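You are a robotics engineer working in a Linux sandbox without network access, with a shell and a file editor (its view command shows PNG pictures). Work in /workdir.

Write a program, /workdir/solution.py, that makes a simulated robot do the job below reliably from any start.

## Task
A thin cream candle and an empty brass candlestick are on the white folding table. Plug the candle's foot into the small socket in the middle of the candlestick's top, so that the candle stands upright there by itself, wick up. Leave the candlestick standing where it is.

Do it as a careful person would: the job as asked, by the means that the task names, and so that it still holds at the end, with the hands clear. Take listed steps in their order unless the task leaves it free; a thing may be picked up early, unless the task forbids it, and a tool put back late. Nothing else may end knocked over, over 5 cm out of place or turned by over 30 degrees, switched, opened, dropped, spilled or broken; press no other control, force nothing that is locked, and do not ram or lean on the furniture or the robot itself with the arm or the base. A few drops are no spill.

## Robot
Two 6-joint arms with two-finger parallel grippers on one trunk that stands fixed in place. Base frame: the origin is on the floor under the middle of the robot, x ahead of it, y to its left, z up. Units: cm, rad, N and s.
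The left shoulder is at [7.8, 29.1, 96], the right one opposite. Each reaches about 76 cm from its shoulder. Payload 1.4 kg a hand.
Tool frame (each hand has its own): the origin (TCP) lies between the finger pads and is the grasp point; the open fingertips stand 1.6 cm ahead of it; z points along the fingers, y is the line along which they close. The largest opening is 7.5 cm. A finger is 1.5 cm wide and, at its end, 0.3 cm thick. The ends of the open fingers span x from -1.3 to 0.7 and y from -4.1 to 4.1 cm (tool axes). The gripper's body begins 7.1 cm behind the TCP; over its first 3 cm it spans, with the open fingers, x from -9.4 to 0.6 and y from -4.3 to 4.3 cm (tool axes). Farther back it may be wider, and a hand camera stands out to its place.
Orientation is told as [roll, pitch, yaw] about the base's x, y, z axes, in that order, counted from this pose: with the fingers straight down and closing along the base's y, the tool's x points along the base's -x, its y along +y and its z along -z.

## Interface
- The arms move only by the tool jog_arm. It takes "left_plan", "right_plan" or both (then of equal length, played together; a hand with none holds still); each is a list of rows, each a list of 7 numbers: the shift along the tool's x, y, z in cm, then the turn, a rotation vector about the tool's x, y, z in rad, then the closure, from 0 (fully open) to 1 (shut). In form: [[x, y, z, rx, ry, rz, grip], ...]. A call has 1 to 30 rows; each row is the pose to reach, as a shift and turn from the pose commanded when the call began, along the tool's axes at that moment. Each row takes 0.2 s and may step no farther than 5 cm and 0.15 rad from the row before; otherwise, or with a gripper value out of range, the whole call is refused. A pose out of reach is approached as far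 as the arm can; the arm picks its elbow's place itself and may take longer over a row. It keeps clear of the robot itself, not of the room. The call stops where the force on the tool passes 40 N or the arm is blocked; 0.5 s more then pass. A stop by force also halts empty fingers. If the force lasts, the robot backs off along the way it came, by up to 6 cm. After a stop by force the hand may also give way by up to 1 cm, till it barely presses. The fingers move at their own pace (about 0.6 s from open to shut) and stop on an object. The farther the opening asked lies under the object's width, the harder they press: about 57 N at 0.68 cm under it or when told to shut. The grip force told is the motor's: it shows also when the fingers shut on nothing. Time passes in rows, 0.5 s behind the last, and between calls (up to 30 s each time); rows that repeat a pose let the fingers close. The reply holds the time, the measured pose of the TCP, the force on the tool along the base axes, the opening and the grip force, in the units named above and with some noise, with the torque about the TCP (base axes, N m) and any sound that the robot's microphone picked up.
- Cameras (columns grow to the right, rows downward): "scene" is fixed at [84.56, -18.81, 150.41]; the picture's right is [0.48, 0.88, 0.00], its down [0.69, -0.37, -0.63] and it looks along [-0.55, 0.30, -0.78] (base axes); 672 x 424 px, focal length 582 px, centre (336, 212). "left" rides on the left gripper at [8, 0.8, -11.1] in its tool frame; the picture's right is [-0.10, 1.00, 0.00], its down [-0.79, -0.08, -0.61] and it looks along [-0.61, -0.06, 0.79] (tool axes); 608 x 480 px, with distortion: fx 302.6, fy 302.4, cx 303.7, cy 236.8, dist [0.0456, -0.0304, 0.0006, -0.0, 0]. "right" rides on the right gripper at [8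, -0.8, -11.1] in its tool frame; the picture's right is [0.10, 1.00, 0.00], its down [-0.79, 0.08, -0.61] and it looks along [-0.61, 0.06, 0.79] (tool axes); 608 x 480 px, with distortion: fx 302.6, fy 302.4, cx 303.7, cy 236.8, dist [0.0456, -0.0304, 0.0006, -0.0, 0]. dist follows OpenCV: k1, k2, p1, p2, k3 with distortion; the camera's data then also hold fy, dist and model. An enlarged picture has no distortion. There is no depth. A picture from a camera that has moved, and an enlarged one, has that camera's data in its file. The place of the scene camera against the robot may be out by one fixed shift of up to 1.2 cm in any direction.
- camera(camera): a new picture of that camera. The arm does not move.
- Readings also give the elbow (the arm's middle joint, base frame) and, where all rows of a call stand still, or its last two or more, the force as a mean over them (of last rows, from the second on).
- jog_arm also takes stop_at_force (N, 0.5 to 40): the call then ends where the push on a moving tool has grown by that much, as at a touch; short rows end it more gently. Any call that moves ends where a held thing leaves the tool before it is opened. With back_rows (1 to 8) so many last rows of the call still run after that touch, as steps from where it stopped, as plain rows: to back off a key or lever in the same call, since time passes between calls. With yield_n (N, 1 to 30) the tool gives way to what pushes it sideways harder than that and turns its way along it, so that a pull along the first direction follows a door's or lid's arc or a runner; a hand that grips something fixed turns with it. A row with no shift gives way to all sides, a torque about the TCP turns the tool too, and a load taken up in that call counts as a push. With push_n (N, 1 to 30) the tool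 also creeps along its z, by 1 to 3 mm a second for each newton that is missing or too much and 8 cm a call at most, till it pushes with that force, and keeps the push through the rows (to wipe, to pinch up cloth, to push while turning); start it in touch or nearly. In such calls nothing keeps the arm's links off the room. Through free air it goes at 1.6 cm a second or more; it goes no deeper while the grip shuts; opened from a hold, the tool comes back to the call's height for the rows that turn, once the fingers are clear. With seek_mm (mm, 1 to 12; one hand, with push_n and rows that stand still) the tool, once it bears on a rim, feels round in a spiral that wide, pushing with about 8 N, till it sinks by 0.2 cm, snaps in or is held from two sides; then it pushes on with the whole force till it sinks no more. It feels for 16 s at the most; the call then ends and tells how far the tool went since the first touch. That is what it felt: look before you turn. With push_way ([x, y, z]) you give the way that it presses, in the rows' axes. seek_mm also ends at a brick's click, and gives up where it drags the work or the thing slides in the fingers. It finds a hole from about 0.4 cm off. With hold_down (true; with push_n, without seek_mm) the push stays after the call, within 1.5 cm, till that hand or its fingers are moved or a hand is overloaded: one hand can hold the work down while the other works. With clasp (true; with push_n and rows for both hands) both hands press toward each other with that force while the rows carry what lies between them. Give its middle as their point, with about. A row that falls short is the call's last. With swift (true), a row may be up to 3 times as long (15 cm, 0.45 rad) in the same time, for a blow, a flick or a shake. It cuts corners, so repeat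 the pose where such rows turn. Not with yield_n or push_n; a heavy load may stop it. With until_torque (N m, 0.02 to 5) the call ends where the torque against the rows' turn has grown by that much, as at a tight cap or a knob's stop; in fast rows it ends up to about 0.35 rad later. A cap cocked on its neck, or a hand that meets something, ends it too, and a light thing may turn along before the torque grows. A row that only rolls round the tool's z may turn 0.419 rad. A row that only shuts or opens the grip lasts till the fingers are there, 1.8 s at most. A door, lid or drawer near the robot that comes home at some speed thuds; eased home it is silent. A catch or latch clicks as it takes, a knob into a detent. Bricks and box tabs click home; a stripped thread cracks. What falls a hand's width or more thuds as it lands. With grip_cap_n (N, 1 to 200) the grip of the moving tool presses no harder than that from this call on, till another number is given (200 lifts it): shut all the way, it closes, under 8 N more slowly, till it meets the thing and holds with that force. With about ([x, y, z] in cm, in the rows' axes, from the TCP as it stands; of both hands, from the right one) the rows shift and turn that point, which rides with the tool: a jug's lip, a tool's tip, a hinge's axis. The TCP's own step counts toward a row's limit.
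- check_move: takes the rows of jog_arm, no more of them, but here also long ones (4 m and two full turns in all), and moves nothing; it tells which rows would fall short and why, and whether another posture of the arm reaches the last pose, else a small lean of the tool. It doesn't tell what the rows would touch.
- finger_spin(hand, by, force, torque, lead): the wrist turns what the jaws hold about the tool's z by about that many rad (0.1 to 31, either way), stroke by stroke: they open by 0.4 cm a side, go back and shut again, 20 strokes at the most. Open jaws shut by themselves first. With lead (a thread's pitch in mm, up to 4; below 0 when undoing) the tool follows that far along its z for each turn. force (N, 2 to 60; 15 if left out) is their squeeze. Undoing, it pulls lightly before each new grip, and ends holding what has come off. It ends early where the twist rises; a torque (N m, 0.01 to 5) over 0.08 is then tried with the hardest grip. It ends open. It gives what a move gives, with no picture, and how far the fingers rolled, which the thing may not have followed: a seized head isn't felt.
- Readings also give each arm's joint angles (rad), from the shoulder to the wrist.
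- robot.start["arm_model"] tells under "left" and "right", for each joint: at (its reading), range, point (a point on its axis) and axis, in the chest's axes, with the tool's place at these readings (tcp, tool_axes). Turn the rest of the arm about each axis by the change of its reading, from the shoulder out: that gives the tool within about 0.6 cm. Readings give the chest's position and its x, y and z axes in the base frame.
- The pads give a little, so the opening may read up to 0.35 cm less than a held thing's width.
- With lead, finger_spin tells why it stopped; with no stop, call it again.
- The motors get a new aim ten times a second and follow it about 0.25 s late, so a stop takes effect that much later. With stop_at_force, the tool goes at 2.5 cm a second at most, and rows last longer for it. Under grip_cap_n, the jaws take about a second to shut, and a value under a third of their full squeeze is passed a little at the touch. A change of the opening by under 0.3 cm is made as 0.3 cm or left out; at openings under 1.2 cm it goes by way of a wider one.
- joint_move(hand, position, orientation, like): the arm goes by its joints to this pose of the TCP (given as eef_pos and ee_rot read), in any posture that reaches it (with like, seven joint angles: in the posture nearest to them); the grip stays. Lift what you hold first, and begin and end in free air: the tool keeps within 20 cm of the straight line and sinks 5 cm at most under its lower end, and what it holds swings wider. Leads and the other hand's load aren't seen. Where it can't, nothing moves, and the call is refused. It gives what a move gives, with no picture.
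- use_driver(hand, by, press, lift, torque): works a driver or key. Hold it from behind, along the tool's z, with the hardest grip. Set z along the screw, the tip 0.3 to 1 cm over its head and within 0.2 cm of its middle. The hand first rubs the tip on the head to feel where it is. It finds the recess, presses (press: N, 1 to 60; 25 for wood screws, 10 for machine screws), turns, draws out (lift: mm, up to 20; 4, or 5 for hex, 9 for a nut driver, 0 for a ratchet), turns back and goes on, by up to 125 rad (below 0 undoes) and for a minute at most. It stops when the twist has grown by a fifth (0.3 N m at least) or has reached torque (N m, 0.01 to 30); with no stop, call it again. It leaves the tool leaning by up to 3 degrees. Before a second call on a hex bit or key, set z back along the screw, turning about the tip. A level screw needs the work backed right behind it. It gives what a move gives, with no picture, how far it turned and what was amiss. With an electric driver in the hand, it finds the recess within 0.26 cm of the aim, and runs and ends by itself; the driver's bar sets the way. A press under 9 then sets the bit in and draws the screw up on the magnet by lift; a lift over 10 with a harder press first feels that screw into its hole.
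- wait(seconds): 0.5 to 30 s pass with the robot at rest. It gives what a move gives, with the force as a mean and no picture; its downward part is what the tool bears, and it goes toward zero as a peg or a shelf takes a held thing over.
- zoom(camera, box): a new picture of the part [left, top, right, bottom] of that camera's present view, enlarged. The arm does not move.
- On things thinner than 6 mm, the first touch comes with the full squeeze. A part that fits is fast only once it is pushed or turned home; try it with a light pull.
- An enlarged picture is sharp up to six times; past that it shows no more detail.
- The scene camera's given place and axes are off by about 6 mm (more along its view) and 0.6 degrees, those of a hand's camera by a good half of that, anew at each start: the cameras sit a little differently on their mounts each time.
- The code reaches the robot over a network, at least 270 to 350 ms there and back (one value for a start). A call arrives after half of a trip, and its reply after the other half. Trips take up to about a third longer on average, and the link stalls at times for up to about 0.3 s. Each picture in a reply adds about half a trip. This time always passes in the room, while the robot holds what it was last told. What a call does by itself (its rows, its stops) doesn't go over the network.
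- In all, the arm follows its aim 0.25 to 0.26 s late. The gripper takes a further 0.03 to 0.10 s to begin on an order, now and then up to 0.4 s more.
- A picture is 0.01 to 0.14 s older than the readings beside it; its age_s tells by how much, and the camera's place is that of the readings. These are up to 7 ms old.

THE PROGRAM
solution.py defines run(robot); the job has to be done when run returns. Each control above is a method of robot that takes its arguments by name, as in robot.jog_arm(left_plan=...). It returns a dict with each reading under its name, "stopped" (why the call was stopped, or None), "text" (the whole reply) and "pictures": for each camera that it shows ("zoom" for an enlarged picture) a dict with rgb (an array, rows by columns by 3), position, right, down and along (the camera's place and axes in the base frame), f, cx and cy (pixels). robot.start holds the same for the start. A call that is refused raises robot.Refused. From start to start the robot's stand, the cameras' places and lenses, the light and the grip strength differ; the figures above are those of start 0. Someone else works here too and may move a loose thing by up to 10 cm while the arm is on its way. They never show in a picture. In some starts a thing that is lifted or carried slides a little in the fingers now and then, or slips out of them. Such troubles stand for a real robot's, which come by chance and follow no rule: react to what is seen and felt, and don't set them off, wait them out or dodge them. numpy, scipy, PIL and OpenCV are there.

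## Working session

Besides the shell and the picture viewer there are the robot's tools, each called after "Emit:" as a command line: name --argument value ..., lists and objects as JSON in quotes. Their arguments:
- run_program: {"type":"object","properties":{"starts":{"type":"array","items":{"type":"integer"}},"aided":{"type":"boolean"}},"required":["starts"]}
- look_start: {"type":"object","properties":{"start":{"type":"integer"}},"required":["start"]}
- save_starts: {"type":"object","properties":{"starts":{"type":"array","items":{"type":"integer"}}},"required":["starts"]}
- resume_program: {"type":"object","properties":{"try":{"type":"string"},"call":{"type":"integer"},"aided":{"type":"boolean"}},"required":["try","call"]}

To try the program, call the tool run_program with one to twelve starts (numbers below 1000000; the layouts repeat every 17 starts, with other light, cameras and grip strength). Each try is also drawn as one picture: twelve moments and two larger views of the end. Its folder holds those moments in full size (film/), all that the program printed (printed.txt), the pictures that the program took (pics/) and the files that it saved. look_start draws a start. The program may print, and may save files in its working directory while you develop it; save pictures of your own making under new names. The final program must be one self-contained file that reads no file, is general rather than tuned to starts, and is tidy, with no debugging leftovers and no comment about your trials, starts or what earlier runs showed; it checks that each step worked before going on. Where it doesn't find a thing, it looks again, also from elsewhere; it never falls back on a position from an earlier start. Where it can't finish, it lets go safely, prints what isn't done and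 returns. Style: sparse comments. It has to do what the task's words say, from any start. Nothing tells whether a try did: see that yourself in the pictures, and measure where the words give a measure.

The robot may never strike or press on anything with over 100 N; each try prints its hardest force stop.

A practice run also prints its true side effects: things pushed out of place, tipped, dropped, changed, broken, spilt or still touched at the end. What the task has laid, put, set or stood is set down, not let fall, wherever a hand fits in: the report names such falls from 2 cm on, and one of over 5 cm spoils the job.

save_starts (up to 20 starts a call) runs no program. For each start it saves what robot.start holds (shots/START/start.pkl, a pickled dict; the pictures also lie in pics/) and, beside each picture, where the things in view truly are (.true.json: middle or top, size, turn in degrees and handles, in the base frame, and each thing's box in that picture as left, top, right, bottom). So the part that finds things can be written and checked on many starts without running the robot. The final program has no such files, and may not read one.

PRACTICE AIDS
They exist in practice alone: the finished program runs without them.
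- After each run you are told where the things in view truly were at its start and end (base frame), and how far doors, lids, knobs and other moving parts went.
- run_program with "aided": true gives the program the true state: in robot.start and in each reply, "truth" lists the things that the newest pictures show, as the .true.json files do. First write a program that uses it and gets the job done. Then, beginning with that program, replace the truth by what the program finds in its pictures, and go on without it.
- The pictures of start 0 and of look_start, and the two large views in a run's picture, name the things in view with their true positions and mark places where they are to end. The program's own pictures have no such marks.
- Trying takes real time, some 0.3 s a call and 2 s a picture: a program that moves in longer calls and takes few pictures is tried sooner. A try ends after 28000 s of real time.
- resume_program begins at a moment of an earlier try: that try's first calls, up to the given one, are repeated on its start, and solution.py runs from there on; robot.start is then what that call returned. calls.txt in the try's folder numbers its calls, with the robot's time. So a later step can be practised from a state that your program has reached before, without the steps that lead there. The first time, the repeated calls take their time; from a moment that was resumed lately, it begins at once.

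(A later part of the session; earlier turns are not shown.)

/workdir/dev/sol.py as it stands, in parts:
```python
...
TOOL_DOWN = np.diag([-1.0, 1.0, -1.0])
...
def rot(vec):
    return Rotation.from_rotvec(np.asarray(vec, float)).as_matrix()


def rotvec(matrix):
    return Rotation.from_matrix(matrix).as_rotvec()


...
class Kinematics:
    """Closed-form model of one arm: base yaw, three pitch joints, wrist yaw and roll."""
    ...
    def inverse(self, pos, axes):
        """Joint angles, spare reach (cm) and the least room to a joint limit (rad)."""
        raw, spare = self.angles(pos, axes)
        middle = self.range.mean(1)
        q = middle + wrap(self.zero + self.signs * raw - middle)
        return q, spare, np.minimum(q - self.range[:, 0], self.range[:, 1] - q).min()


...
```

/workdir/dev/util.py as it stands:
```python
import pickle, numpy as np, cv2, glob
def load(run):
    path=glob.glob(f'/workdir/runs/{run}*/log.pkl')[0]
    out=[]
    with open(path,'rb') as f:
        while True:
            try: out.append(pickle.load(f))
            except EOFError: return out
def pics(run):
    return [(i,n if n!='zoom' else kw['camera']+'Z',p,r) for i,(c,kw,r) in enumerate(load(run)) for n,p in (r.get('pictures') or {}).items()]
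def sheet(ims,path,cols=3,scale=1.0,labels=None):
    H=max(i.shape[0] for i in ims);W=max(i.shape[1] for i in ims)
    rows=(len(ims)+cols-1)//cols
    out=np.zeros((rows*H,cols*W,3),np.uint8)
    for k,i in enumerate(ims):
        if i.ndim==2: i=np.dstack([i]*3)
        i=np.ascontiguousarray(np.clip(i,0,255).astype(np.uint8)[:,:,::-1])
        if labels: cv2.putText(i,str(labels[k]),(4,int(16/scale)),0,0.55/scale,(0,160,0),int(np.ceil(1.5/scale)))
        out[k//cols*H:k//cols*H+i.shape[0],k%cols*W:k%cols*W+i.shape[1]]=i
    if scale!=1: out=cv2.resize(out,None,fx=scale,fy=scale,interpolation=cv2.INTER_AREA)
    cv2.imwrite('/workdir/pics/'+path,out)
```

```bash
cd /workdir/dev; python3 - <<'E'
from util import *
import glob
L=load('019_start5')
print([l for l in L[21][2]['text'].split('\n') if 'left' not in l])
seen=set()
for d in sorted(glob.glob('/workdir/runs/01[2-9]*/log.pkl')+glob.glob('/workdir/runs/008*/log.pkl')):
    f=open(d,'rb');i=0
    while True:
        try:c,kw,r=pickle.load(f)
        except EOFError:break
        for k,v in r.items():
            if not(k.startswith(('left_','right_')) or k in('stopped','text','t','chest position','chest axes','truth','pictures','arm_model') or 'allow a turn' in k):
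                print(d.split('/')[-2],i,k[:40],str(v)[:170])
        if r.get('stopped'): print(d.split('/')[-2],i,r['stopped'][:250])
        i+=1
E
```

```text
['t: 29.4', 'right_eef_pos: [60.72, -5.16, 79.26]', 'right_ee_rot: [0.302, 0.199, -1.524]', 'right_force: [-0.4, -1.1, 0.4]', 'right_mean force: [0.13, -0.35, -0.15]', 'right_torque: [0.01, -0.07, 0.0]', 'right_opening: 3.99', 'right_gripper_force: 0.0', 'right_joint angles: [0.33, 1.14, 0.0, 0.916, 0.737, 1.473, 1.902]', 'right_elbow: [30.59, -21.59, 106.99]', "right hand out of reach, approached as far as the arm can: row 1 (row 1: the arm can't take that pose from this posture; short by 0.0 cm and 0.052 rad)", "right joints allow a turn about the tool's z of: [0.0, -0.698]", 'chest position: [0.01, 0.0, 96.01]', 'chest axes: [[1.0, 0.0, 0.0], [0.0, 1.0, 0.0], [0.0, 0.0, 1.0]]']
008_start1 1 taken 
008_start1 2 1.98 times; it has an f, cx and cy of it 
008_start1 3 2.09 times; it has an f, cx and cy of it 
008_start1 4 1.86 times; it has an f, cx and cy of it 
008_start1 5 3.66 times; it has an f, cx and cy of it 
008_start1 7 taken 
008_start1 8 4.11 times; it has an f, cx and cy of it 
008_start1 11 1.95 times; it has an f, cx and cy of it 
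008_start1 12 taken 
008_start1 13 2.81 times; it has an f, cx and cy of it 
008_start1 17 taken 
008_start1 20 taken 
008_start1 24 taken 
008_start1 26 1.93 times; it has an f, cx and cy of it 
008_start1 29 taken 
008_start1 30 2.08 times; it has an f, cx and cy of it 
008_start1 31 1.90 times; it has an f, cx and cy of it 
008_start1 32 taken 
008_start1 33 1.96 times; it has an f, cx and cy of it 
008_start1 34 2.09 times; it has an f, cx and cy of it 
008_start1 35 1.86 times; it has an f, cx and cy of it 
008_start1 37 1.96 times; it has an f, cx and cy of it 
008_start1 38 3.59 times; it has an f, cx and cy of it 
008_start1 39 2.83 times; it has an f, cx and cy of it 
008_start1 43 1.97 times; it has an f, cx and cy of it 
008_start1 44 3.54 times; it has an f, cx and cy of it 
008_start1 45 2.79 times; it has an f, cx and cy of it 
008_start1 49 1.97 times; it has an f, cx and cy of it 
008_start1 50 3.54 times; it has an f, cx and cy of it 
008_start1 51 2.79 times; it has an f, cx and cy of it 
008_start1 55 1.97 times; it has an f, cx and cy of it 
008_start1 56 3.54 times; it has an f, cx and cy of it 
008_start1 57 2.79 times; it has an f, cx and cy of it 
008_start1 61 1.97 times; it has an f, cx and cy of it 
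008_start1 62 3.54 times; it has an f, cx and cy of it 
008_start1 63 2.79 times; it has an f, cx and cy of it 
008_start1 67 1.96 times; it has an f, cx and cy of it 
008_start1 68 3.54 times; it has an f, cx and cy of it 
008_start1 69 2.79 times; it has an f, cx and cy of it 
008_start1 73 1.97 times; it has an f, cx and cy of it 
008_start1 74 3.54 times; it has an f, cx and cy of it 
008_start1 75 2.79 times; it has an f, cx and cy of it 
008_start1 79 1.96 times; it has an f, cx and cy of it 
008_start1 80 3.54 times; it has an f, cx and cy of it 
008_start1 81 2.79 times; it has an f, cx and cy of it 
008_start1 83 1.97 times; it has an f, cx and cy of it 
008_start1 84 3.54 times; it has an f, cx and cy of it 
008_start1 85 2.79 times; it has an f, cx and cy of it 
008_start1 91 3.30 times; it has an f, cx and cy of it 
008_start1 92 taken 
008_start1 93 2.30 times; it has an f, cx and cy of it 
008_start1 94 2.65 times; it has an f, cx and cy of it 
008_start1 97 3.30 times; it has an f, cx and cy of it 
008_start1 98 1.74 times; it has an f, cx and cy of it 
008_start1 99 2.30 times; it has an f, cx and cy of it 
008_start1 100 2.65 times; it has an f, cx and cy of it 
008_start1 103 3.30 times; it has an f, cx and cy of it 
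008_start15 1 taken 
008_start15 2 3.90 times; it has an f, cx and cy of it 
008_start15 3 6.00 times; it has an f, cx and cy of it 
008_start15 4 6.00 times; it has an f, cx and cy of it 
008_start15 5 5.80 times; it has an f, cx and cy of it 
008_start15 6 4.79 times; it has an f, cx and cy of it 
008_start15 8 taken 
008_start15 9 4.00 times; it has an f, cx and cy of it 
008_start15 10 5.80 times; it has an f, cx and cy of it 
008_start15 13 3.81 times; it has an f, cx and cy of it 
008_start15 14 taken 
008_start15 15 taken 
008_start15 16 2.72 times; it has an f, cx and cy of it 
008_start15 20 taken 
008_start15 23 taken 
008_start15 27 taken 
008_start15 29 1.91 times; it has an f, cx and cy of it 
008_start15 32 taken 
008_start15 33 1.90 times; it has an f, cx and cy of it 
008_start15 34 3.81 times; it has an f, cx and cy of it 
008_start15 35 taken 
008_start15 36 3.73 times; it has an f, cx and cy of it 
008_start15 37 3.50 times; it has an f, cx and cy of it 
008_start15 38 3.58 times; it has an f, cx and cy of it 
008_start15 40 2.04 times; it has an f, cx and cy of it 
008_start15 41 6.00 times; it has an f, cx and cy of it 
008_start15 42 2.59 times; it has an f, cx and cy of it 
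008_start15 46 2.04 times; it has an f, cx and cy of it 
008_start15 47 6.00 times; it has an f, cx and cy of it 
008_start15 48 2.57 times; it has an f, cx and cy of it 
008_start15 52 2.04 times; it has an f, cx and cy of it 
008_start15 53 6.00 times; it has an f, cx and cy of it 
008_start15 54 2.57 times; it has an f, cx and cy of it 
008_start15 58 2.04 times; it has an f, cx and cy of it 
008_start15 59 6.00 times; it has an f, cx and cy of it 
008_start15 60 2.57 times; it has an f, cx and cy of it 
008_start15 64 2.04 times; it has an f, cx and cy of it 
008_start15 65 6.00 times; it has an f, cx and cy of it 
008_start15 66 2.58 times; it has an f, cx and cy of it 
008_start15 70 2.04 times; it has an f, cx and cy of it 
008_start15 71 6.00 times; it has an f, cx and cy of it 
008_start15 72 2.58 times; it has an f, cx and cy of it 
008_start15 76 2.05 times; it has an f, cx and cy of it 
008_start15 77 6.00 times; it has an f, cx and cy of it 
008_start15 78 2.57 times; it has an f, cx and cy of it 
008_start15 82 2.05 times; it has an f, cx and cy of it 
008_start15 83 6.00 times; it has an f, cx and cy of it 
008_start15 84 2.58 times; it has an f, cx and cy of it 
008_start15 88 2.04 times; it has an f, cx and cy of it 
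008_start15 89 6.00 times; it has an f, cx and cy of it 
008_start15 90 2.58 times; it has an f, cx and cy of it 
008_start15 94 2.04 times; it has an f, cx and cy of it 
008_start15 95 6.00 times; it has an f, cx and cy of it 
008_start15 96 2.58 times; it has an f, cx and cy of it 
008_start15 100 2.04 times; it has an f, cx and cy of it 
008_start15 101 6.00 times; it has an f, cx and cy of it 
008_start15 102 2.57 times; it has an f, cx and cy of it 
008_start15 106 2.05 times; it has an f, cx and cy of it 
008_start15 107 6.00 times; it has an f, cx and cy of it 
008_start15 108 2.58 times; it has an f, cx and cy of it 
008_start15 111 2.05 times; it has an f, cx and cy of it 
008_start15 112 6.00 times; it has an f, cx and cy of it 
008_start15 113 2.58 times; it has an f, cx and cy of it 
008_start15 117 2.04 times; it has an f, cx and cy of it 
008_start15 118 6.00 times; it has an f, cx and cy of it 
008_start15 119 2.58 times; it has an f, cx and cy of it 
008_start15 126 taken 
008_start15 127 3.47 times; it has an f, cx and cy of it 
008_start15 129 taken 
008_start15 130 3.01 times; it has an f, cx and cy of it 
008_start15 131 taken 
008_start15 133 1.90 times; it has an f, cx and cy of it 
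008_start15 135 taken 
008_start15 136 1.87 times; it has an f, cx and cy of it 
008_start15 137 3.81 times; it has an f, cx and cy of it 
008_start15 138 taken 
008_start15 139 3.63 times; it has an f, cx and cy of it 
008_start15 140 3.50 times; it has an f, cx and cy of it 
008_start15 141 3.76 times; it has an f, cx and cy of it 
008_start15 143 2.04 times; it has an f, cx and cy of it 
008_start15 144 6.00 times; it has an f, cx and cy of it 
008_start15 145 2.55 times; it has an f, cx and cy of it 
008_start15 149 2.04 times; it has an f, cx and cy of it 
008_start15 150 6.00 times; it has an f, cx and cy of it 
008_start15 151 2.53 times; it has an f, cx and cy of it 
008_start15 155 2.04 times; it has an f, cx and cy of it 
008_start15 156 6.00 times; it has an f, cx and cy of it 
008_start15 157 2.53 times; it has an f, cx and cy of it 
008_start15 161 6.00 times; it has an f, cx and cy of it 
008_start15 162 taken 
008_start15 163 4.79 times; it has an f, cx and cy of it 
008_start15 164 2.40 times; it has an f, cx and cy of it 
008_start15 169 2.04 times; it has an f, cx and cy of it 
008_start15 170 6.00 times; it has an f, cx and cy of it 
008_start15 171 2.52 times; it has an f, cx and cy of it 
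008_start15 175 2.04 times; it has an f, cx and cy of it 
008_start15 176 6.00 times; it has an f, cx and cy of it 
008_start15 177 2.53 times; it has an f, cx and cy of it 
008_start15 181 2.04 times; it has an f, cx and cy of it 
008_start15 182 6.00 times; it has an f, cx and cy of it 
008_start15 183 2.53 times; it has an f, cx and cy of it 
008_start15 187 2.04 times; it has an f, cx and cy of it 
008_start15 188 6.00 times; it has an f, cx and cy of it 
008_start15 189 2.53 times; it has an f, cx and cy of it 
008_start15 192 2.04 times; it has an f, cx and cy of it 
008_start15 193 6.00 times; it has an f, cx and cy of it 
008_start15 194 2.53 times; it has an f, cx and cy of it 
008_start15 197 6.00 times; it has an f, cx and cy of it 
008_start15 198 taken 
008_start15 199 4.69 times; it has an f, cx and cy of it 
008_start15 200 2.40 times; it has an f, cx and cy of it 
008_start15 205 2.04 times; it has an f, cx and cy of it 
008_start15 206 6.00 times; it has an f, cx and cy of it 
008_start15 207 2.52 times; it has an f, cx and cy of it 
008_start15 211 2.04 times; it has an f, cx and cy of it 
008_start15 212 6.00 times; it has an f, cx and cy of it 
008_start15 213 2.53 times; it has an f, cx and cy of it 
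008_start15 216 6.00 times; it has an f, cx and cy of it 
008_start15 217 taken 
008_start15 218 4.71 times; it has an f, cx and cy of it 
008_start15 219 2.40 times; it has an f, cx and cy of it 
008_start15 224 2.04 times; it has an f, cx and cy of it 
008_start15 225 6.00 times; it has an f, cx and cy of it 
008_start15 226 2.52 times; it has an f, cx and cy of it 
008_start15 230 2.04 times; it has an f, cx and cy of it 
008_start15 231 6.00 times; it has an f, cx and cy of it 
008_start15 232 2.52 times; it has an f, cx and cy of it 
008_start15 238 6.00 times; it has an f, cx and cy of it 
008_start15 239 taken 
008_start15 240 4.71 times; it has an f, cx and cy of it 
008_start15 241 2.40 times; it has an f, cx and cy of it 
008_start15 244 6.00 times; it has an f, cx and cy of it 
008_start15 245 1.74 times; it has an f, cx and cy of it 
008_start15 246 4.71 times; it has an f, cx and cy of it 
008_start15 247 2.40 times; it has an f, cx and cy of it 
008_start15 250 6.00 times; it has an f, cx and cy of it 
008_start2 1 taken 
008_start2 2 2.02 times; it has an f, cx and cy of it 
008_start2 3 3.51 times; it has an f, cx and cy of it 
008_start2 5 1.98 times; it has an f, cx and cy of it 
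008_start2 6 taken 
008_start2 7 2.82 times; it has an f, cx and cy of it 
008_start2 9 taken 
008_start2 13 taken 
008_start2 17 taken 
008_start2 21 taken 
008_start2 23 1.92 times; it has an f, cx and cy of it 
008_start2 26 taken 
008_start2 27 1.94 times; it has an f, cx and cy of it 
008_start2 28 1.99 times; it has an f, cx and cy of it 
008_start2 30 1.97 times; it has an f, cx and cy of it 
008_start2 31 3.79 times; it has an f, cx and cy of it 
008_start2 32 2.68 times; it has an f, cx and cy of it 
008_start2 36 1.97 times; it has an f, cx and cy of it 
008_start2 37 3.75 times; it has an f, cx and cy of it 
008_start2 38 2.64 times; it has an f, cx and cy of it 
008_start2 41 1.99 times; it has an f, cx and cy of it 
008_start2 42 3.74 times; it has an f, cx and cy of it 
008_start2 43 2.63 times; it has an f, cx and cy of it 
008_start2 46 3.52 times; it has an f, cx and cy of it 
008_start2 47 taken 
008_start2 48 2.43 times; it has an f, cx and cy of it 
008_start2 49 2.51 times; it has an f, cx and cy of it 
008_start2 54 1.97 times; it has an f, cx and cy of it 
008_start2 55 3.74 times; it has an f, cx and cy of it 
008_start2 56 2.64 times; it has an f, cx and cy of it 
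008_start2 60 1.97 times; it has an f, cx and cy of it 
008_start2 61 3.74 times; it has an f, cx and cy of it 
008_start2 62 2.64 times; it has an f, cx and cy of it 
008_start2 66 1.97 times; it has an f, cx and cy of it 
008_start2 67 3.74 times; it has an f, cx and cy of it 
008_start2 68 2.64 times; it has an f, cx and cy of it 
008_start2 71 3.52 times; it has an f, cx and cy of it 
008_start2 72 taken 
008_start2 73 2.43 times; it has an f, cx and cy of it 
008_start2 74 2.51 times; it has an f, cx and cy of it 
008_start2 79 1.96 times; it has an f, cx and cy of it 
008_start2 80 3.74 times; it has an f, cx and cy of it 
008_start2 81 2.65 times; it has an f, cx and cy of it 
008_start2 85 1.97 times; it has an f, cx and cy of it 
008_start2 86 3.74 times; it has an f, cx and cy of it 
008_start2 87 2.64 times; it has an f, cx and cy of it 
008_start2 90 3.52 times; it has an f, cx and cy of it 
008_start2 91 taken 
008_start2 92 2.43 times; it has an f, cx and cy of it 
008_start2 93 2.50 times; it has an f, cx and cy of it 
008_start2 98 1.97 times; it has an f, cx and cy of it 
008_start2 99 3.74 times; it has an f, cx and cy of it 
008_start2 100 2.63 times; it has an f, cx and cy of it 
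008_start2 104 1.97 times; it has an f, cx and cy of it 
008_start2 105 3.74 times; it has an f, cx and cy of it 
008_start2 106 2.65 times; it has an f, cx and cy of it 
008_start2 111 3.52 times; it has an f, cx and cy of it 
008_start2 112 taken 
008_start2 113 2.43 times; it has an f, cx and cy of it 
008_start2 114 2.52 times; it has an f, cx and cy of it 
008_start2 117 3.52 times; it has an f, cx and cy of it 
008_start2 118 1.74 times; it has an f, cx and cy of it 
008_start2 119 2.43 times; it has an f, cx and cy of it 
008_start2 120 2.51 times; it has an f, cx and cy of it 
008_start2 123 3.52 times; it has an f, cx and cy of it 
008_start3 1 taken 
008_start3 2 2.05 times; it has an f, cx and cy of it 
008_start3 3 3.54 times; it has an f, cx and cy of it 
008_start3 5 1.88 times; it has an f, cx and cy of it 
008_start3 6 taken 
008_start3 7 2.80 times; it has an f, cx and cy of it 
008_start3 11 taken 
008_start3 13 taken 
008_start3 17 taken 
008_start3 19 1.91 times; it has an f, cx and cy of it 
008_start3 22 taken 
008_start3 23 1.86 times; it has an f, cx and cy of it 
008_start3 24 1.88 times; it has an f, cx and cy of it 
008_start3 26 1.95 times; it has an f, cx and cy of it 
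008_start3 27 3.57 times; it has an f, cx and cy of it 
008_start3 28 2.55 times; it has an f, cx and cy of it 
008_start3 32 1.93 times; it has an f, cx and cy of it 
008_start3 33 3.52 times; it has an f, cx and cy of it 
008_start3 34 2.52 times; it has an f, cx and cy of it 
008_start3 38 1.94 times; it has an f, cx and cy of it 
008_start3 39 3.52 times; it has an f, cx and cy of it 
008_start3 40 2.51 times; it has an f, cx and cy of it 
< truncated lines 282-2254 >
...he held thing left the tool; the commanded pose is now the measured one
018_start7 18 taken 
018_start7 19 2.07 times; it has an f, cx and cy of it 
018_start7 20 3.45 times; it has an f, cx and cy of it 
018_start7 22 taken 
018_start7 23 5.65 times; it has an f, cx and cy of it 
018_start7 26 1.92 times; it has an f, cx and cy of it 
018_start7 27 taken 
018_start7 28 3.07 times; it has an f, cx and cy of it 
018_start7 31 taken 
018_start7 33 taken 
018_start7 37 taken 
018_start7 39 1.92 times; it has an f, cx and cy of it 
018_start7 42 taken 
018_start7 43 1.89 times; it has an f, cx and cy of it 
018_start7 44 1.92 times; it has an f, cx and cy of it 
018_start7 47 1.98 times; it has an f, cx and cy of it 
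018_start7 48 3.62 times; it has an f, cx and cy of it 
018_start7 49 2.57 times; it has an f, cx and cy of it 
018_start7 53 1.97 times; it has an f, cx and cy of it 
018_start7 54 3.57 times; it has an f, cx and cy of it 
018_start7 55 2.53 times; it has an f, cx and cy of it 
018_start7 61 1.96 times; it has an f, cx and cy of it 
018_start7 62 3.57 times; it has an f, cx and cy of it 
018_start7 63 2.54 times; it has an f, cx and cy of it 
018_start7 77 3.41 times; it has an f, cx and cy of it 
018_start7 78 taken 
018_start7 79 2.32 times; it has an f, cx and cy of it 
018_start7 80 2.41 times; it has an f, cx and cy of it 
018_start7 83 3.41 times; it has an f, cx and cy of it 
018_start7 84 1.79 times; it has an f, cx and cy of it 
018_start7 85 2.32 times; it has an f, cx and cy of it 
018_start7 86 2.41 times; it has an f, cx and cy of it 
018_start7 89 3.41 times; it has an f, cx and cy of it 
018_start8 1 taken 
018_start8 2 2.10 times; it has an f, cx and cy of it 
018_start8 3 2.00 times; it has an f, cx and cy of it 
018_start8 4 4.10 times; it has an f, cx and cy of it 
018_start8 6 1.96 times; it has an f, cx and cy of it 
018_start8 7 taken 
018_start8 8 2.64 times; it has an f, cx and cy of it 
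018_start8 10 taken 
018_start8 12 taken 
018_start8 16 taken 
018_start8 18 1.92 times; it has an f, cx and cy of it 
018_start8 21 taken 
018_start8 22 1.88 times; it has an f, cx and cy of it 
018_start8 23 1.96 times; it has an f, cx and cy of it 
018_start8 25 1.84 times; it has an f, cx and cy of it 
018_start8 26 3.66 times; it has an f, cx and cy of it 
018_start8 27 2.56 times; it has an f, cx and cy of it 
018_start8 30 1.83 times; it has an f, cx and cy of it 
018_start8 31 3.61 times; it has an f, cx and cy of it 
018_start8 32 2.56 times; it has an f, cx and cy of it 
018_start8 36 1.83 times; it has an f, cx and cy of it 
018_start8 37 3.60 times; it has an f, cx and cy of it 
018_start8 38 2.56 times; it has an f, cx and cy of it 
018_start8 50 3.40 times; it has an f, cx and cy of it 
018_start8 51 taken 
018_start8 52 2.34 times; it has an f, cx and cy of it 
018_start8 53 2.43 times; it has an f, cx and cy of it 
018_start8 56 3.40 times; it has an f, cx and cy of it 
018_start8 57 1.77 times; it has an f, cx and cy of it 
018_start8 58 2.34 times; it has an f, cx and cy of it 
018_start8 59 2.43 times; it has an f, cx and cy of it 
018_start8 62 3.40 times; it has an f, cx and cy of it 
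018_start9 1 taken 
018_start9 2 2.04 times; it has an f, cx and cy of it 
018_start9 3 1.94 times; it has an f, cx and cy of it 
018_start9 4 1.83 times; it has an f, cx and cy of it 
018_start9 5 3.71 times; it has an f, cx and cy of it 
018_start9 7 taken 
018_start9 8 4.23 times; it has an f, cx and cy of it 
018_start9 11 1.95 times; it has an f, cx and cy of it 
018_start9 12 taken 
018_start9 13 2.04 times; it has an f, cx and cy of it 
018_start9 14 1.93 times; it has an f, cx and cy of it 
018_start9 15 1.85 times; it has an f, cx and cy of it 
018_start9 16 taken 
018_start9 17 2.58 times; it has an f, cx and cy of it 
018_start9 20 taken 
018_start9 22 taken 
018_start9 26 taken 
018_start9 28 1.93 times; it has an f, cx and cy of it 
018_start9 31 taken 
018_start9 32 2.06 times; it has an f, cx and cy of it 
018_start9 33 1.92 times; it has an f, cx and cy of it 
018_start9 34 taken 
018_start9 35 2.04 times; it has an f, cx and cy of it 
018_start9 36 1.94 times; it has an f, cx and cy of it 
018_start9 37 1.83 times; it has an f, cx and cy of it 
018_start9 39 1.86 times; it has an f, cx and cy of it 
018_start9 40 2.79 times; it has an f, cx and cy of it 
018_start9 44 1.87 times; it has an f, cx and cy of it 
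018_start9 45 2.75 times; it has an f, cx and cy of it 
018_start9 58 3.31 times; it has an f, cx and cy of it 
018_start9 59 taken 
018_start9 60 2.61 times; it has an f, cx and cy of it 
018_start9 63 3.31 times; it has an f, cx and cy of it 
018_start9 64 1.72 times; it has an f, cx and cy of it 
018_start9 65 2.61 times; it has an f, cx and cy of it 
018_start9 68 3.31 times; it has an f, cx and cy of it 
019_start12 1 taken 
019_start12 2 1.84 times; it has an f, cx and cy of it 
019_start12 3 3.82 times; it has an f, cx and cy of it 
019_start12 5 1.68 times; it has an f, cx and cy of it 
019_start12 6 taken 
019_start12 7 2.71 times; it has an f, cx and cy of it 
019_start12 9 taken 
019_start12 11 taken 
019_start12 21 taken 
019_start14 1 taken 
019_start14 2 1.74 times; it has an f, cx and cy of it 
019_start14 3 1.84 times; it has an f, cx and cy of it 
019_start14 4 1.64 times; it has an f, cx and cy of it 
019_start14 5 3.78 times; it has an f, cx and cy of it 
019_start14 7 taken 
019_start14 8 3.79 times; it has an f, cx and cy of it 
019_start14 11 1.69 times; it has an f, cx and cy of it 
019_start14 12 taken 
019_start14 13 2.70 times; it has an f, cx and cy of it 
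019_start14 16 taken 
019_start14 19 taken 
019_start14 30 taken 
019_start14 38 2.93 times; it has an f, cx and cy of it 
019_start14 41 taken 
019_start14 42 1.74 times; it has an f, cx and cy of it 
019_start14 43 1.84 times; it has an f, cx and cy of it 
019_start14 44 1.64 times; it has an f, cx and cy of it 
019_start14 45 4.01 times; it has an f, cx and cy of it 
019_start14 47 taken 
019_start14 48 4.27 times; it has an f, cx and cy of it 
019_start14 50 1.71 times; it has an f, cx and cy of it 
019_start14 51 taken 
019_start14 52 2.46 times; it has an f, cx and cy of it 
019_start14 54 taken 
019_start14 56 taken 
019_start14 65 taken 
019_start15 1 taken 
019_start15 2 3.90 times; it has an f, cx and cy of it 
019_start15 3 6.00 times; it has an f, cx and cy of it 
019_start15 4 6.00 times; it has an f, cx and cy of it 
019_start15 5 5.80 times; it has an f, cx and cy of it 
019_start15 6 4.79 times; it has an f, cx and cy of it 
019_start15 8 taken 
019_start15 9 4.00 times; it has an f, cx and cy of it 
019_start15 10 5.81 times; it has an f, cx and cy of it 
019_start15 13 3.81 times; it has an f, cx and cy of it 
019_start15 14 taken 
019_start15 15 taken 
019_start15 16 2.69 times; it has an f, cx and cy of it 
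019_start15 18 taken 
019_start15 22 taken 
019_start15 32 taken 
019_start15 33 3.91 times; it has an f, cx and cy of it 
019_start15 34 5.89 times; it has an f, cx and cy of it 
019_start15 35 5.95 times; it has an f, cx and cy of it 
019_start15 36 6.00 times; it has an f, cx and cy of it 
019_start15 37 4.79 times; it has an f, cx and cy of it 
019_start15 39 taken 
019_start15 40 4.01 times; it has an f, cx and cy of it 
019_start15 41 5.88 times; it has an f, cx and cy of it 
019_start15 44 3.81 times; it has an f, cx and cy of it 
019_start15 45 taken 
019_start15 46 3.90 times; it has an f, cx and cy of it 
019_start15 47 3.78 times; it has an f, cx and cy of it 
019_start15 48 3.67 times; it has an f, cx and cy of it 
019_start15 49 taken 
019_start15 50 2.69 times; it has an f, cx and cy of it 
019_start15 52 taken 
019_start15 56 taken 
019_start15 66 taken 
019_start15 67 3.90 times; it has an f, cx and cy of it 
019_start15 68 5.87 times; it has an f, cx and cy of it 
019_start15 69 5.89 times; it has an f, cx and cy of it 
019_start15 70 6.00 times; it has an f, cx and cy of it 
019_start15 71 4.79 times; it has an f, cx and cy of it 
019_start15 73 taken 
019_start15 74 4.02 times; it has an f, cx and cy of it 
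019_start15 75 5.92 times; it has an f, cx and cy of it 
019_start15 78 3.81 times; it has an f, cx and cy of it 
019_start15 79 taken 
019_start15 80 3.91 times; it has an f, cx and cy of it 
019_start15 81 3.67 times; it has an f, cx and cy of it 
019_start15 82 taken 
019_start15 83 2.68 times; it has an f, cx and cy of it 
019_start15 85 taken 
019_start15 89 taken 
019_start15 102 taken 
019_start16 1 taken 
019_start16 2 2.28 times; it has an f, cx and cy of it 
019_start16 3 4.45 times; it has an f, cx and cy of it 
019_start16 5 taken 
019_start16 6 5.51 times; it has an f, cx and cy of it 
019_start16 9 2.24 times; it has an f, cx and cy of it 
019_start16 10 taken 
019_start16 11 2.56 times; it has an f, cx and cy of it 
019_start16 13 taken 
019_start16 17 taken 
019_start16 19 taken 
019_start16 28 taken 
019_start19 1 taken 
019_start19 2 2.59 times; it has an f, cx and cy of it 
019_start19 3 4.65 times; it has an f, cx and cy of it 
019_start19 5 taken 
019_start19 6 5.79 times; it has an f, cx and cy of it 
019_start19 9 2.44 times; it has an f, cx and cy of it 
019_start19 10 taken 
019_start19 11 2.80 times; it has an f, cx and cy of it 
019_start19 13 taken 
019_start19 16 taken 
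019_start19 23 taken 
019_start2 1 taken 
019_start2 2 2.02 times; it has an f, cx and cy of it 
019_start2 3 3.51 times; it has an f, cx and cy of it 
019_start2 5 1.98 times; it has an f, cx and cy of it 
019_start2 6 taken 
019_start2 7 2.83 times; it has an f, cx and cy of it 
019_start2 9 taken 
019_start2 12 taken 
019_start2 22 taken 
019_start20 1 taken 
019_start20 2 2.02 times; it has an f, cx and cy of it 
019_start20 3 4.02 times; it has an f, cx and cy of it 
019_start20 5 1.87 times; it has an f, cx and cy of it 
019_start20 6 taken 
019_start20 7 2.68 times; it has an f, cx and cy of it 
019_start20 9 taken 
019_start20 11 taken 
019_start20 18 taken 
019_start3 1 taken 
019_start3 2 2.05 times; it has an f, cx and cy of it 
019_start3 3 3.54 times; it has an f, cx and cy of it 
019_start3 5 1.88 times; it has an f, cx and cy of it 
019_start3 6 taken 
019_start3 7 2.81 times; it has an f, cx and cy of it 
019_start3 10 taken 
019_start3 12 taken 
019_start3 18 taken 
019_start5 1 taken 
019_start5 2 2.02 times; it has an f, cx and cy of it 
019_start5 3 3.44 times; it has an f, cx and cy of it 
019_start5 5 1.91 times; it has an f, cx and cy of it 
019_start5 6 taken 
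019_start5 7 2.75 times; it has an f, cx and cy of it 
019_start5 9 taken 
019_start5 12 taken 
019_start5 21 right hand out of reach, approached as f row 1 (row 1: the arm can't take that pose from this posture; short by 0.0 cm and 0.052 rad)
019_start5 24 taken 
019_start5 25 2.02 times; it has an f, cx and cy of it 
019_start5 26 3.48 times; it has an f, cx and cy of it 
019_start5 29 1.91 times; it has an f, cx and cy of it 
019_start5 30 taken 
019_start5 31 2.33 times; it has an f, cx and cy of it 
019_start5 33 taken 
019_start5 35 taken 
019_start5 40 right hand out of reach, approached as f row 1 (row 1: the arm can't take that pose from this posture; short by 0.0 cm and 0.087 rad)
019_start5 44 taken 
019_start5 45 2.02 times; it has an f, cx and cy of it 
019_start5 46 3.56 times; it has an f, cx and cy of it 
019_start5 48 1.91 times; it has an f, cx and cy of it 
019_start5 49 taken 
019_start5 50 2.32 times; it has an f, cx and cy of it 
019_start5 52 1.91 times; it has an f, cx and cy of it 
019_start5 53 taken 
019_start5 54 2.70 times; it has an f, cx and cy of it 
019_start5 58 taken 
019_start5 61 taken 
019_start5 69 taken 
019_start5 70 2.02 times; it has an f, cx and cy of it 
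019_start5 71 3.65 times; it has an f, cx and cy of it 
019_start5 74 1.91 times; it has an f, cx and cy of it 
019_start5 75 taken 
019_start5 76 2.30 times; it has an f, cx and cy of it 
019_start5 79 taken 
019_start5 81 taken 
019_start5 88 taken 
019_start5 89 2.02 times; it has an f, cx and cy of it 
019_start5 90 3.66 times; it has an f, cx and cy of it 
019_start5 91 2.36 times; it has an f, cx and cy of it 
019_start5 95 taken 
019_start5 96 2.02 times; it has an f, cx and cy of it 
019_start5 97 3.61 times; it has an f, cx and cy of it 
019_start5 98 3.78 times; it has an f, cx and cy of it 
019_start5 99 2.36 times; it has an f, cx and cy of it 
019_start5 103 taken 
019_start5 104 2.02 times; it has an f, cx and cy of it 
019_start5 105 3.68 times; it has an f, cx and cy of it 
019_start5 106 2.36 times; it has an f, cx and cy of it 
019_start5 110 taken 
019_start5 111 2.02 times; it has an f, cx and cy of it 
019_start5 112 3.69 times; it has an f, cx and cy of it 
019_start5 113 2.36 times; it has an f, cx and cy of it 
019_start5 117 taken 
019_start5 118 2.02 times; it has an f, cx and cy of it 
019_start5 119 3.63 times; it has an f, cx and cy of it 
019_start5 120 2.37 times; it has an f, cx and cy of it 
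019_start5 124 taken 
019_start5 125 2.02 times; it has an f, cx and cy of it 
019_start5 126 3.61 times; it has an f, cx and cy of it 
019_start5 127 3.80 times; it has an f, cx and cy of it 
019_start5 128 2.36 times; it has an f, cx and cy of it 
019_start5 132 taken 
019_start5 133 2.02 times; it has an f, cx and cy of it 
019_start5 134 3.61 times; it has an f, cx and cy of it 
019_start5 135 3.76 times; it has an f, cx and cy of it 
019_start5 136 2.37 times; it has an f, cx and cy of it 
019_start5 140 taken 
019_start5 141 2.02 times; it has an f, cx and cy of it 
019_start5 142 3.61 times; it has an f, cx and cy of it 
019_start5 143 3.75 times; it has an f, cx and cy of it 
019_start5 144 2.36 times; it has an f, cx and cy of it 
019_start6 1 taken 
019_start6 2 2.11 times; it has an f, cx and cy of it 
019_start6 3 3.65 times; it has an f, cx and cy of it 
019_start6 5 1.97 times; it has an f, cx and cy of it 
019_start6 6 taken 
019_start6 7 2.70 times; it has an f, cx and cy of it 
019_start6 9 taken 
019_start6 13 taken 
019_start6 21 taken 
019_start7 1 taken 
019_start7 2 2.07 times; it has an f, cx and cy of it 
019_start7 3 3.60 times; it has an f, cx and cy of it 
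019_start7 5 1.92 times; it has an f, cx and cy of it 
019_start7 6 taken 
019_start7 7 2.70 times; it has an f, cx and cy of it 
019_start7 11 taken 
019_start7 14 taken 
019_start7 20 taken 
019_start8 1 taken 
019_start8 2 2.10 times; it has an f, cx and cy of it 
019_start8 3 2.00 times; it has an f, cx and cy of it 
019_start8 4 4.10 times; it has an f, cx and cy of it 
019_start8 6 1.96 times; it has an f, cx and cy of it 
019_start8 7 taken 
019_start8 8 2.10 times; it has an f, cx and cy of it 
019_start8 9 2.01 times; it has an f, cx and cy of it 
019_start8 10 1.92 times; it has an f, cx and cy of it 
019_start8 11 taken 
019_start8 12 2.64 times; it has an f, cx and cy of it 
019_start8 14 taken 
019_start8 16 taken 
019_start8 24 taken 
```

```bash
cd /workdir/dev; cat > chain.py <<'E'
import sys
from util import *
from sol import *
np.set_printoptions(precision=2,suppress=True,linewidth=200)
def pose(r): return np.array(r['right_eef_pos']),Rotation.from_euler('xyz',r['right_ee_rot']).as_matrix()@TOOL_DOWN
run,a,b=sys.argv[1],int(sys.argv[2]),int(sys.argv[3])
L=[];f=open(f'/workdir/runs/{run}/log.pkl','rb')
while True:
    try:L.append(pickle.load(f))
    except EOFError:break
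kin=Kinematics(L[0][2]['arm_model']['right'],np.array(L[0][2]['chest position']))
p,R=pose(L[0][2])
for i,(c,kw,r) in enumerate(L):
    if c=='jog_arm' and 'right_plan' in kw:
        row=np.array(kw['right_plan'][-1]); p=p+R@row[:3]; R=R@rot(row[3:6])
        if r['stopped']: p,R=pose(r)
        m=pose(r)
        if a<=i<=b: print(i,f'{row[6]:.2f}',p-m[0],np.rint(1000*rotvec(R@m[1].T)),np.rint(1000*(kin.inverse(p,R)[0]-kin.inverse(*m)[0])),r['right_force'][2],'OOR' if any('out of' in k for k in r) else '')
E
python3 chain.py 019_start5 19 45; echo; python3 chain.py 019_start15 27 48; echo;  python3 chain.py 018_start5 57 75
```

```text
19 0.60 [-0.78 -0.46 -2.39] [-33.  39.  -9.] [ 3. 37.  5.  5. 21.  5.] 4.5 
20 0.71 [-0.66 -0.52 -2.42] [-34.  33.  -9.] [ 2. 37.  6. -1. 23.  4.] 5.1 
21 0.47 [-1.03 -0.6  -2.94] [-46.  46.  -9.] [ 5. 41. 11.  6. 32.  5.] 0.4 OOR
22 0.47 [0.22 0.12 0.83] [-46.  24.  -9.] [  13.   33. -116.  120.   42.   11.] 0.0 
23 0.47 [0.33 1.12 1.64] [-51.  39.  -9.] [  71.   70. -134.  113.   76.   50.] 2.6 
27 0.00 [ 0.15  0.62 -0.1 ] [-39.  46. -15.] [  19.   70. -146.  126.   29.   30.] 0.1 
28 0.00 [-0.02  0.48 -0.23] [-42.  48. -13.] [  18.   66. -136.  123.   31.   27.] 0.9 
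32 0.47 [ 0.08  0.31 -0.48] [-53.  40. -16.] [  18.   82. -164.  136.   44.   24.] -0.2 
34 0.47 [ 0.13  0.18 -0.52] [-46.  42. -16.] [  13.   87. -173.  140.   35.   21.] 0.7 
36 0.47 [-0.29 -0.01 -1.11] [-43.  52. -17.] [  10.   78. -134.  118.   29.   20.] 2.3 
37 0.60 [-0.73 -0.13 -1.18] [-53.  67. -12.] [  12.   70. -122.  131.   33.   16.] 3.2 
38 0.60 [-0.77 -0.22 -1.51] [-59.  70. -13.] [  12.   77. -125.  132.   37.   16.] 3.7 
39 0.71 [-1.73 -0.61 -2.56] [-83. 105.  -1.] [  13.   86. -112.  152.   45.    5.] 4.8 
40 0.47 [-2.28 -0.71 -3.04] [-88. 126.   0.] [  14.   87. -102.  163.   42.    4.] -0.1 OOR
41 0.47 [0.79 0.56 1.  ] [-79. 101.   2.] [  19.  171. -403.  352.   45.    7.] -1.8 
42 0.47 [2.37 1.97 3.7 ] [-91. 106.   2.] [  89.  233. -402.  293.   97.   53.] 2.2 
43 0.47 [2.5  2.08 4.01] [-90. 103.  -2.] [ 104.  242. -397.  277.  107.   66.] 2.3 

27 0.60 [-0.06 -0.28 -2.73] [-14.   4.  -7.] [ -0.  43.  20. -52.  13.   3.] 7.8 
28 0.71 [-0.35 -0.22 -3.13] [-18.  11.  -9.] [  4.  45.  29. -55.  15.   8.] 6.3 
29 0.47 [-1.18 -0.26 -3.48] [-33.  41.  -2.] [  9.  44.  29. -21.  14.   5.] 8.4 
30 0.47 [-0.27  0.06  0.79] [ 5. -2. -1.] [  3. -22.  11.   8.  -2.   5.] -1.1 
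31 0.47 [-0.24 -0.17 -0.11] [2. 4. 4.] [-8. -7.  9.  2. -8. -9.] 3.0 
38 0.00 [-0.13  0.04  0.48] [  7. -11.   5.] [  2. -11.  -7.   5.  -2.  -2.] -3.4 
42 0.00 [ 0.28 -0.22 -0.37] [  2.  -3. -12.] [ -5.   5.   7. -15.   2.   6.] 1.2 
43 0.00 [ 0.21 -0.11 -0.49] [ 0.  3. -8.] [-3. 13. -7. -4.  1.  5.] -0.1 

57 1.00 [-0.06 -0.03 -1.24] [-10.  26.  -0.] [-0. 15. -3. 17. -1.  6.] 0.1 
58 1.00 [-0.07 -0.04 -1.67] [-15.  33.  -2.] [ 0. 21. -5. 20.  2.  6.] 1.5 
63 0.40 [-0.01  0.01 -1.3 ] [-7. 21. -0.] [-0. 20. -4.  6. -0.  6.] 1.1 
64 0.40 [-0.13  0.    0.88] [ 16. -15.  -2.] [  2. -16.   9. -13.   3.   4.] -1.1 
69 0.40 [-0.17 -0.06  0.27] [ 5. -7. -1.] [ -4. -12.   2.   3.  -5.  -1.] -1.4 
```

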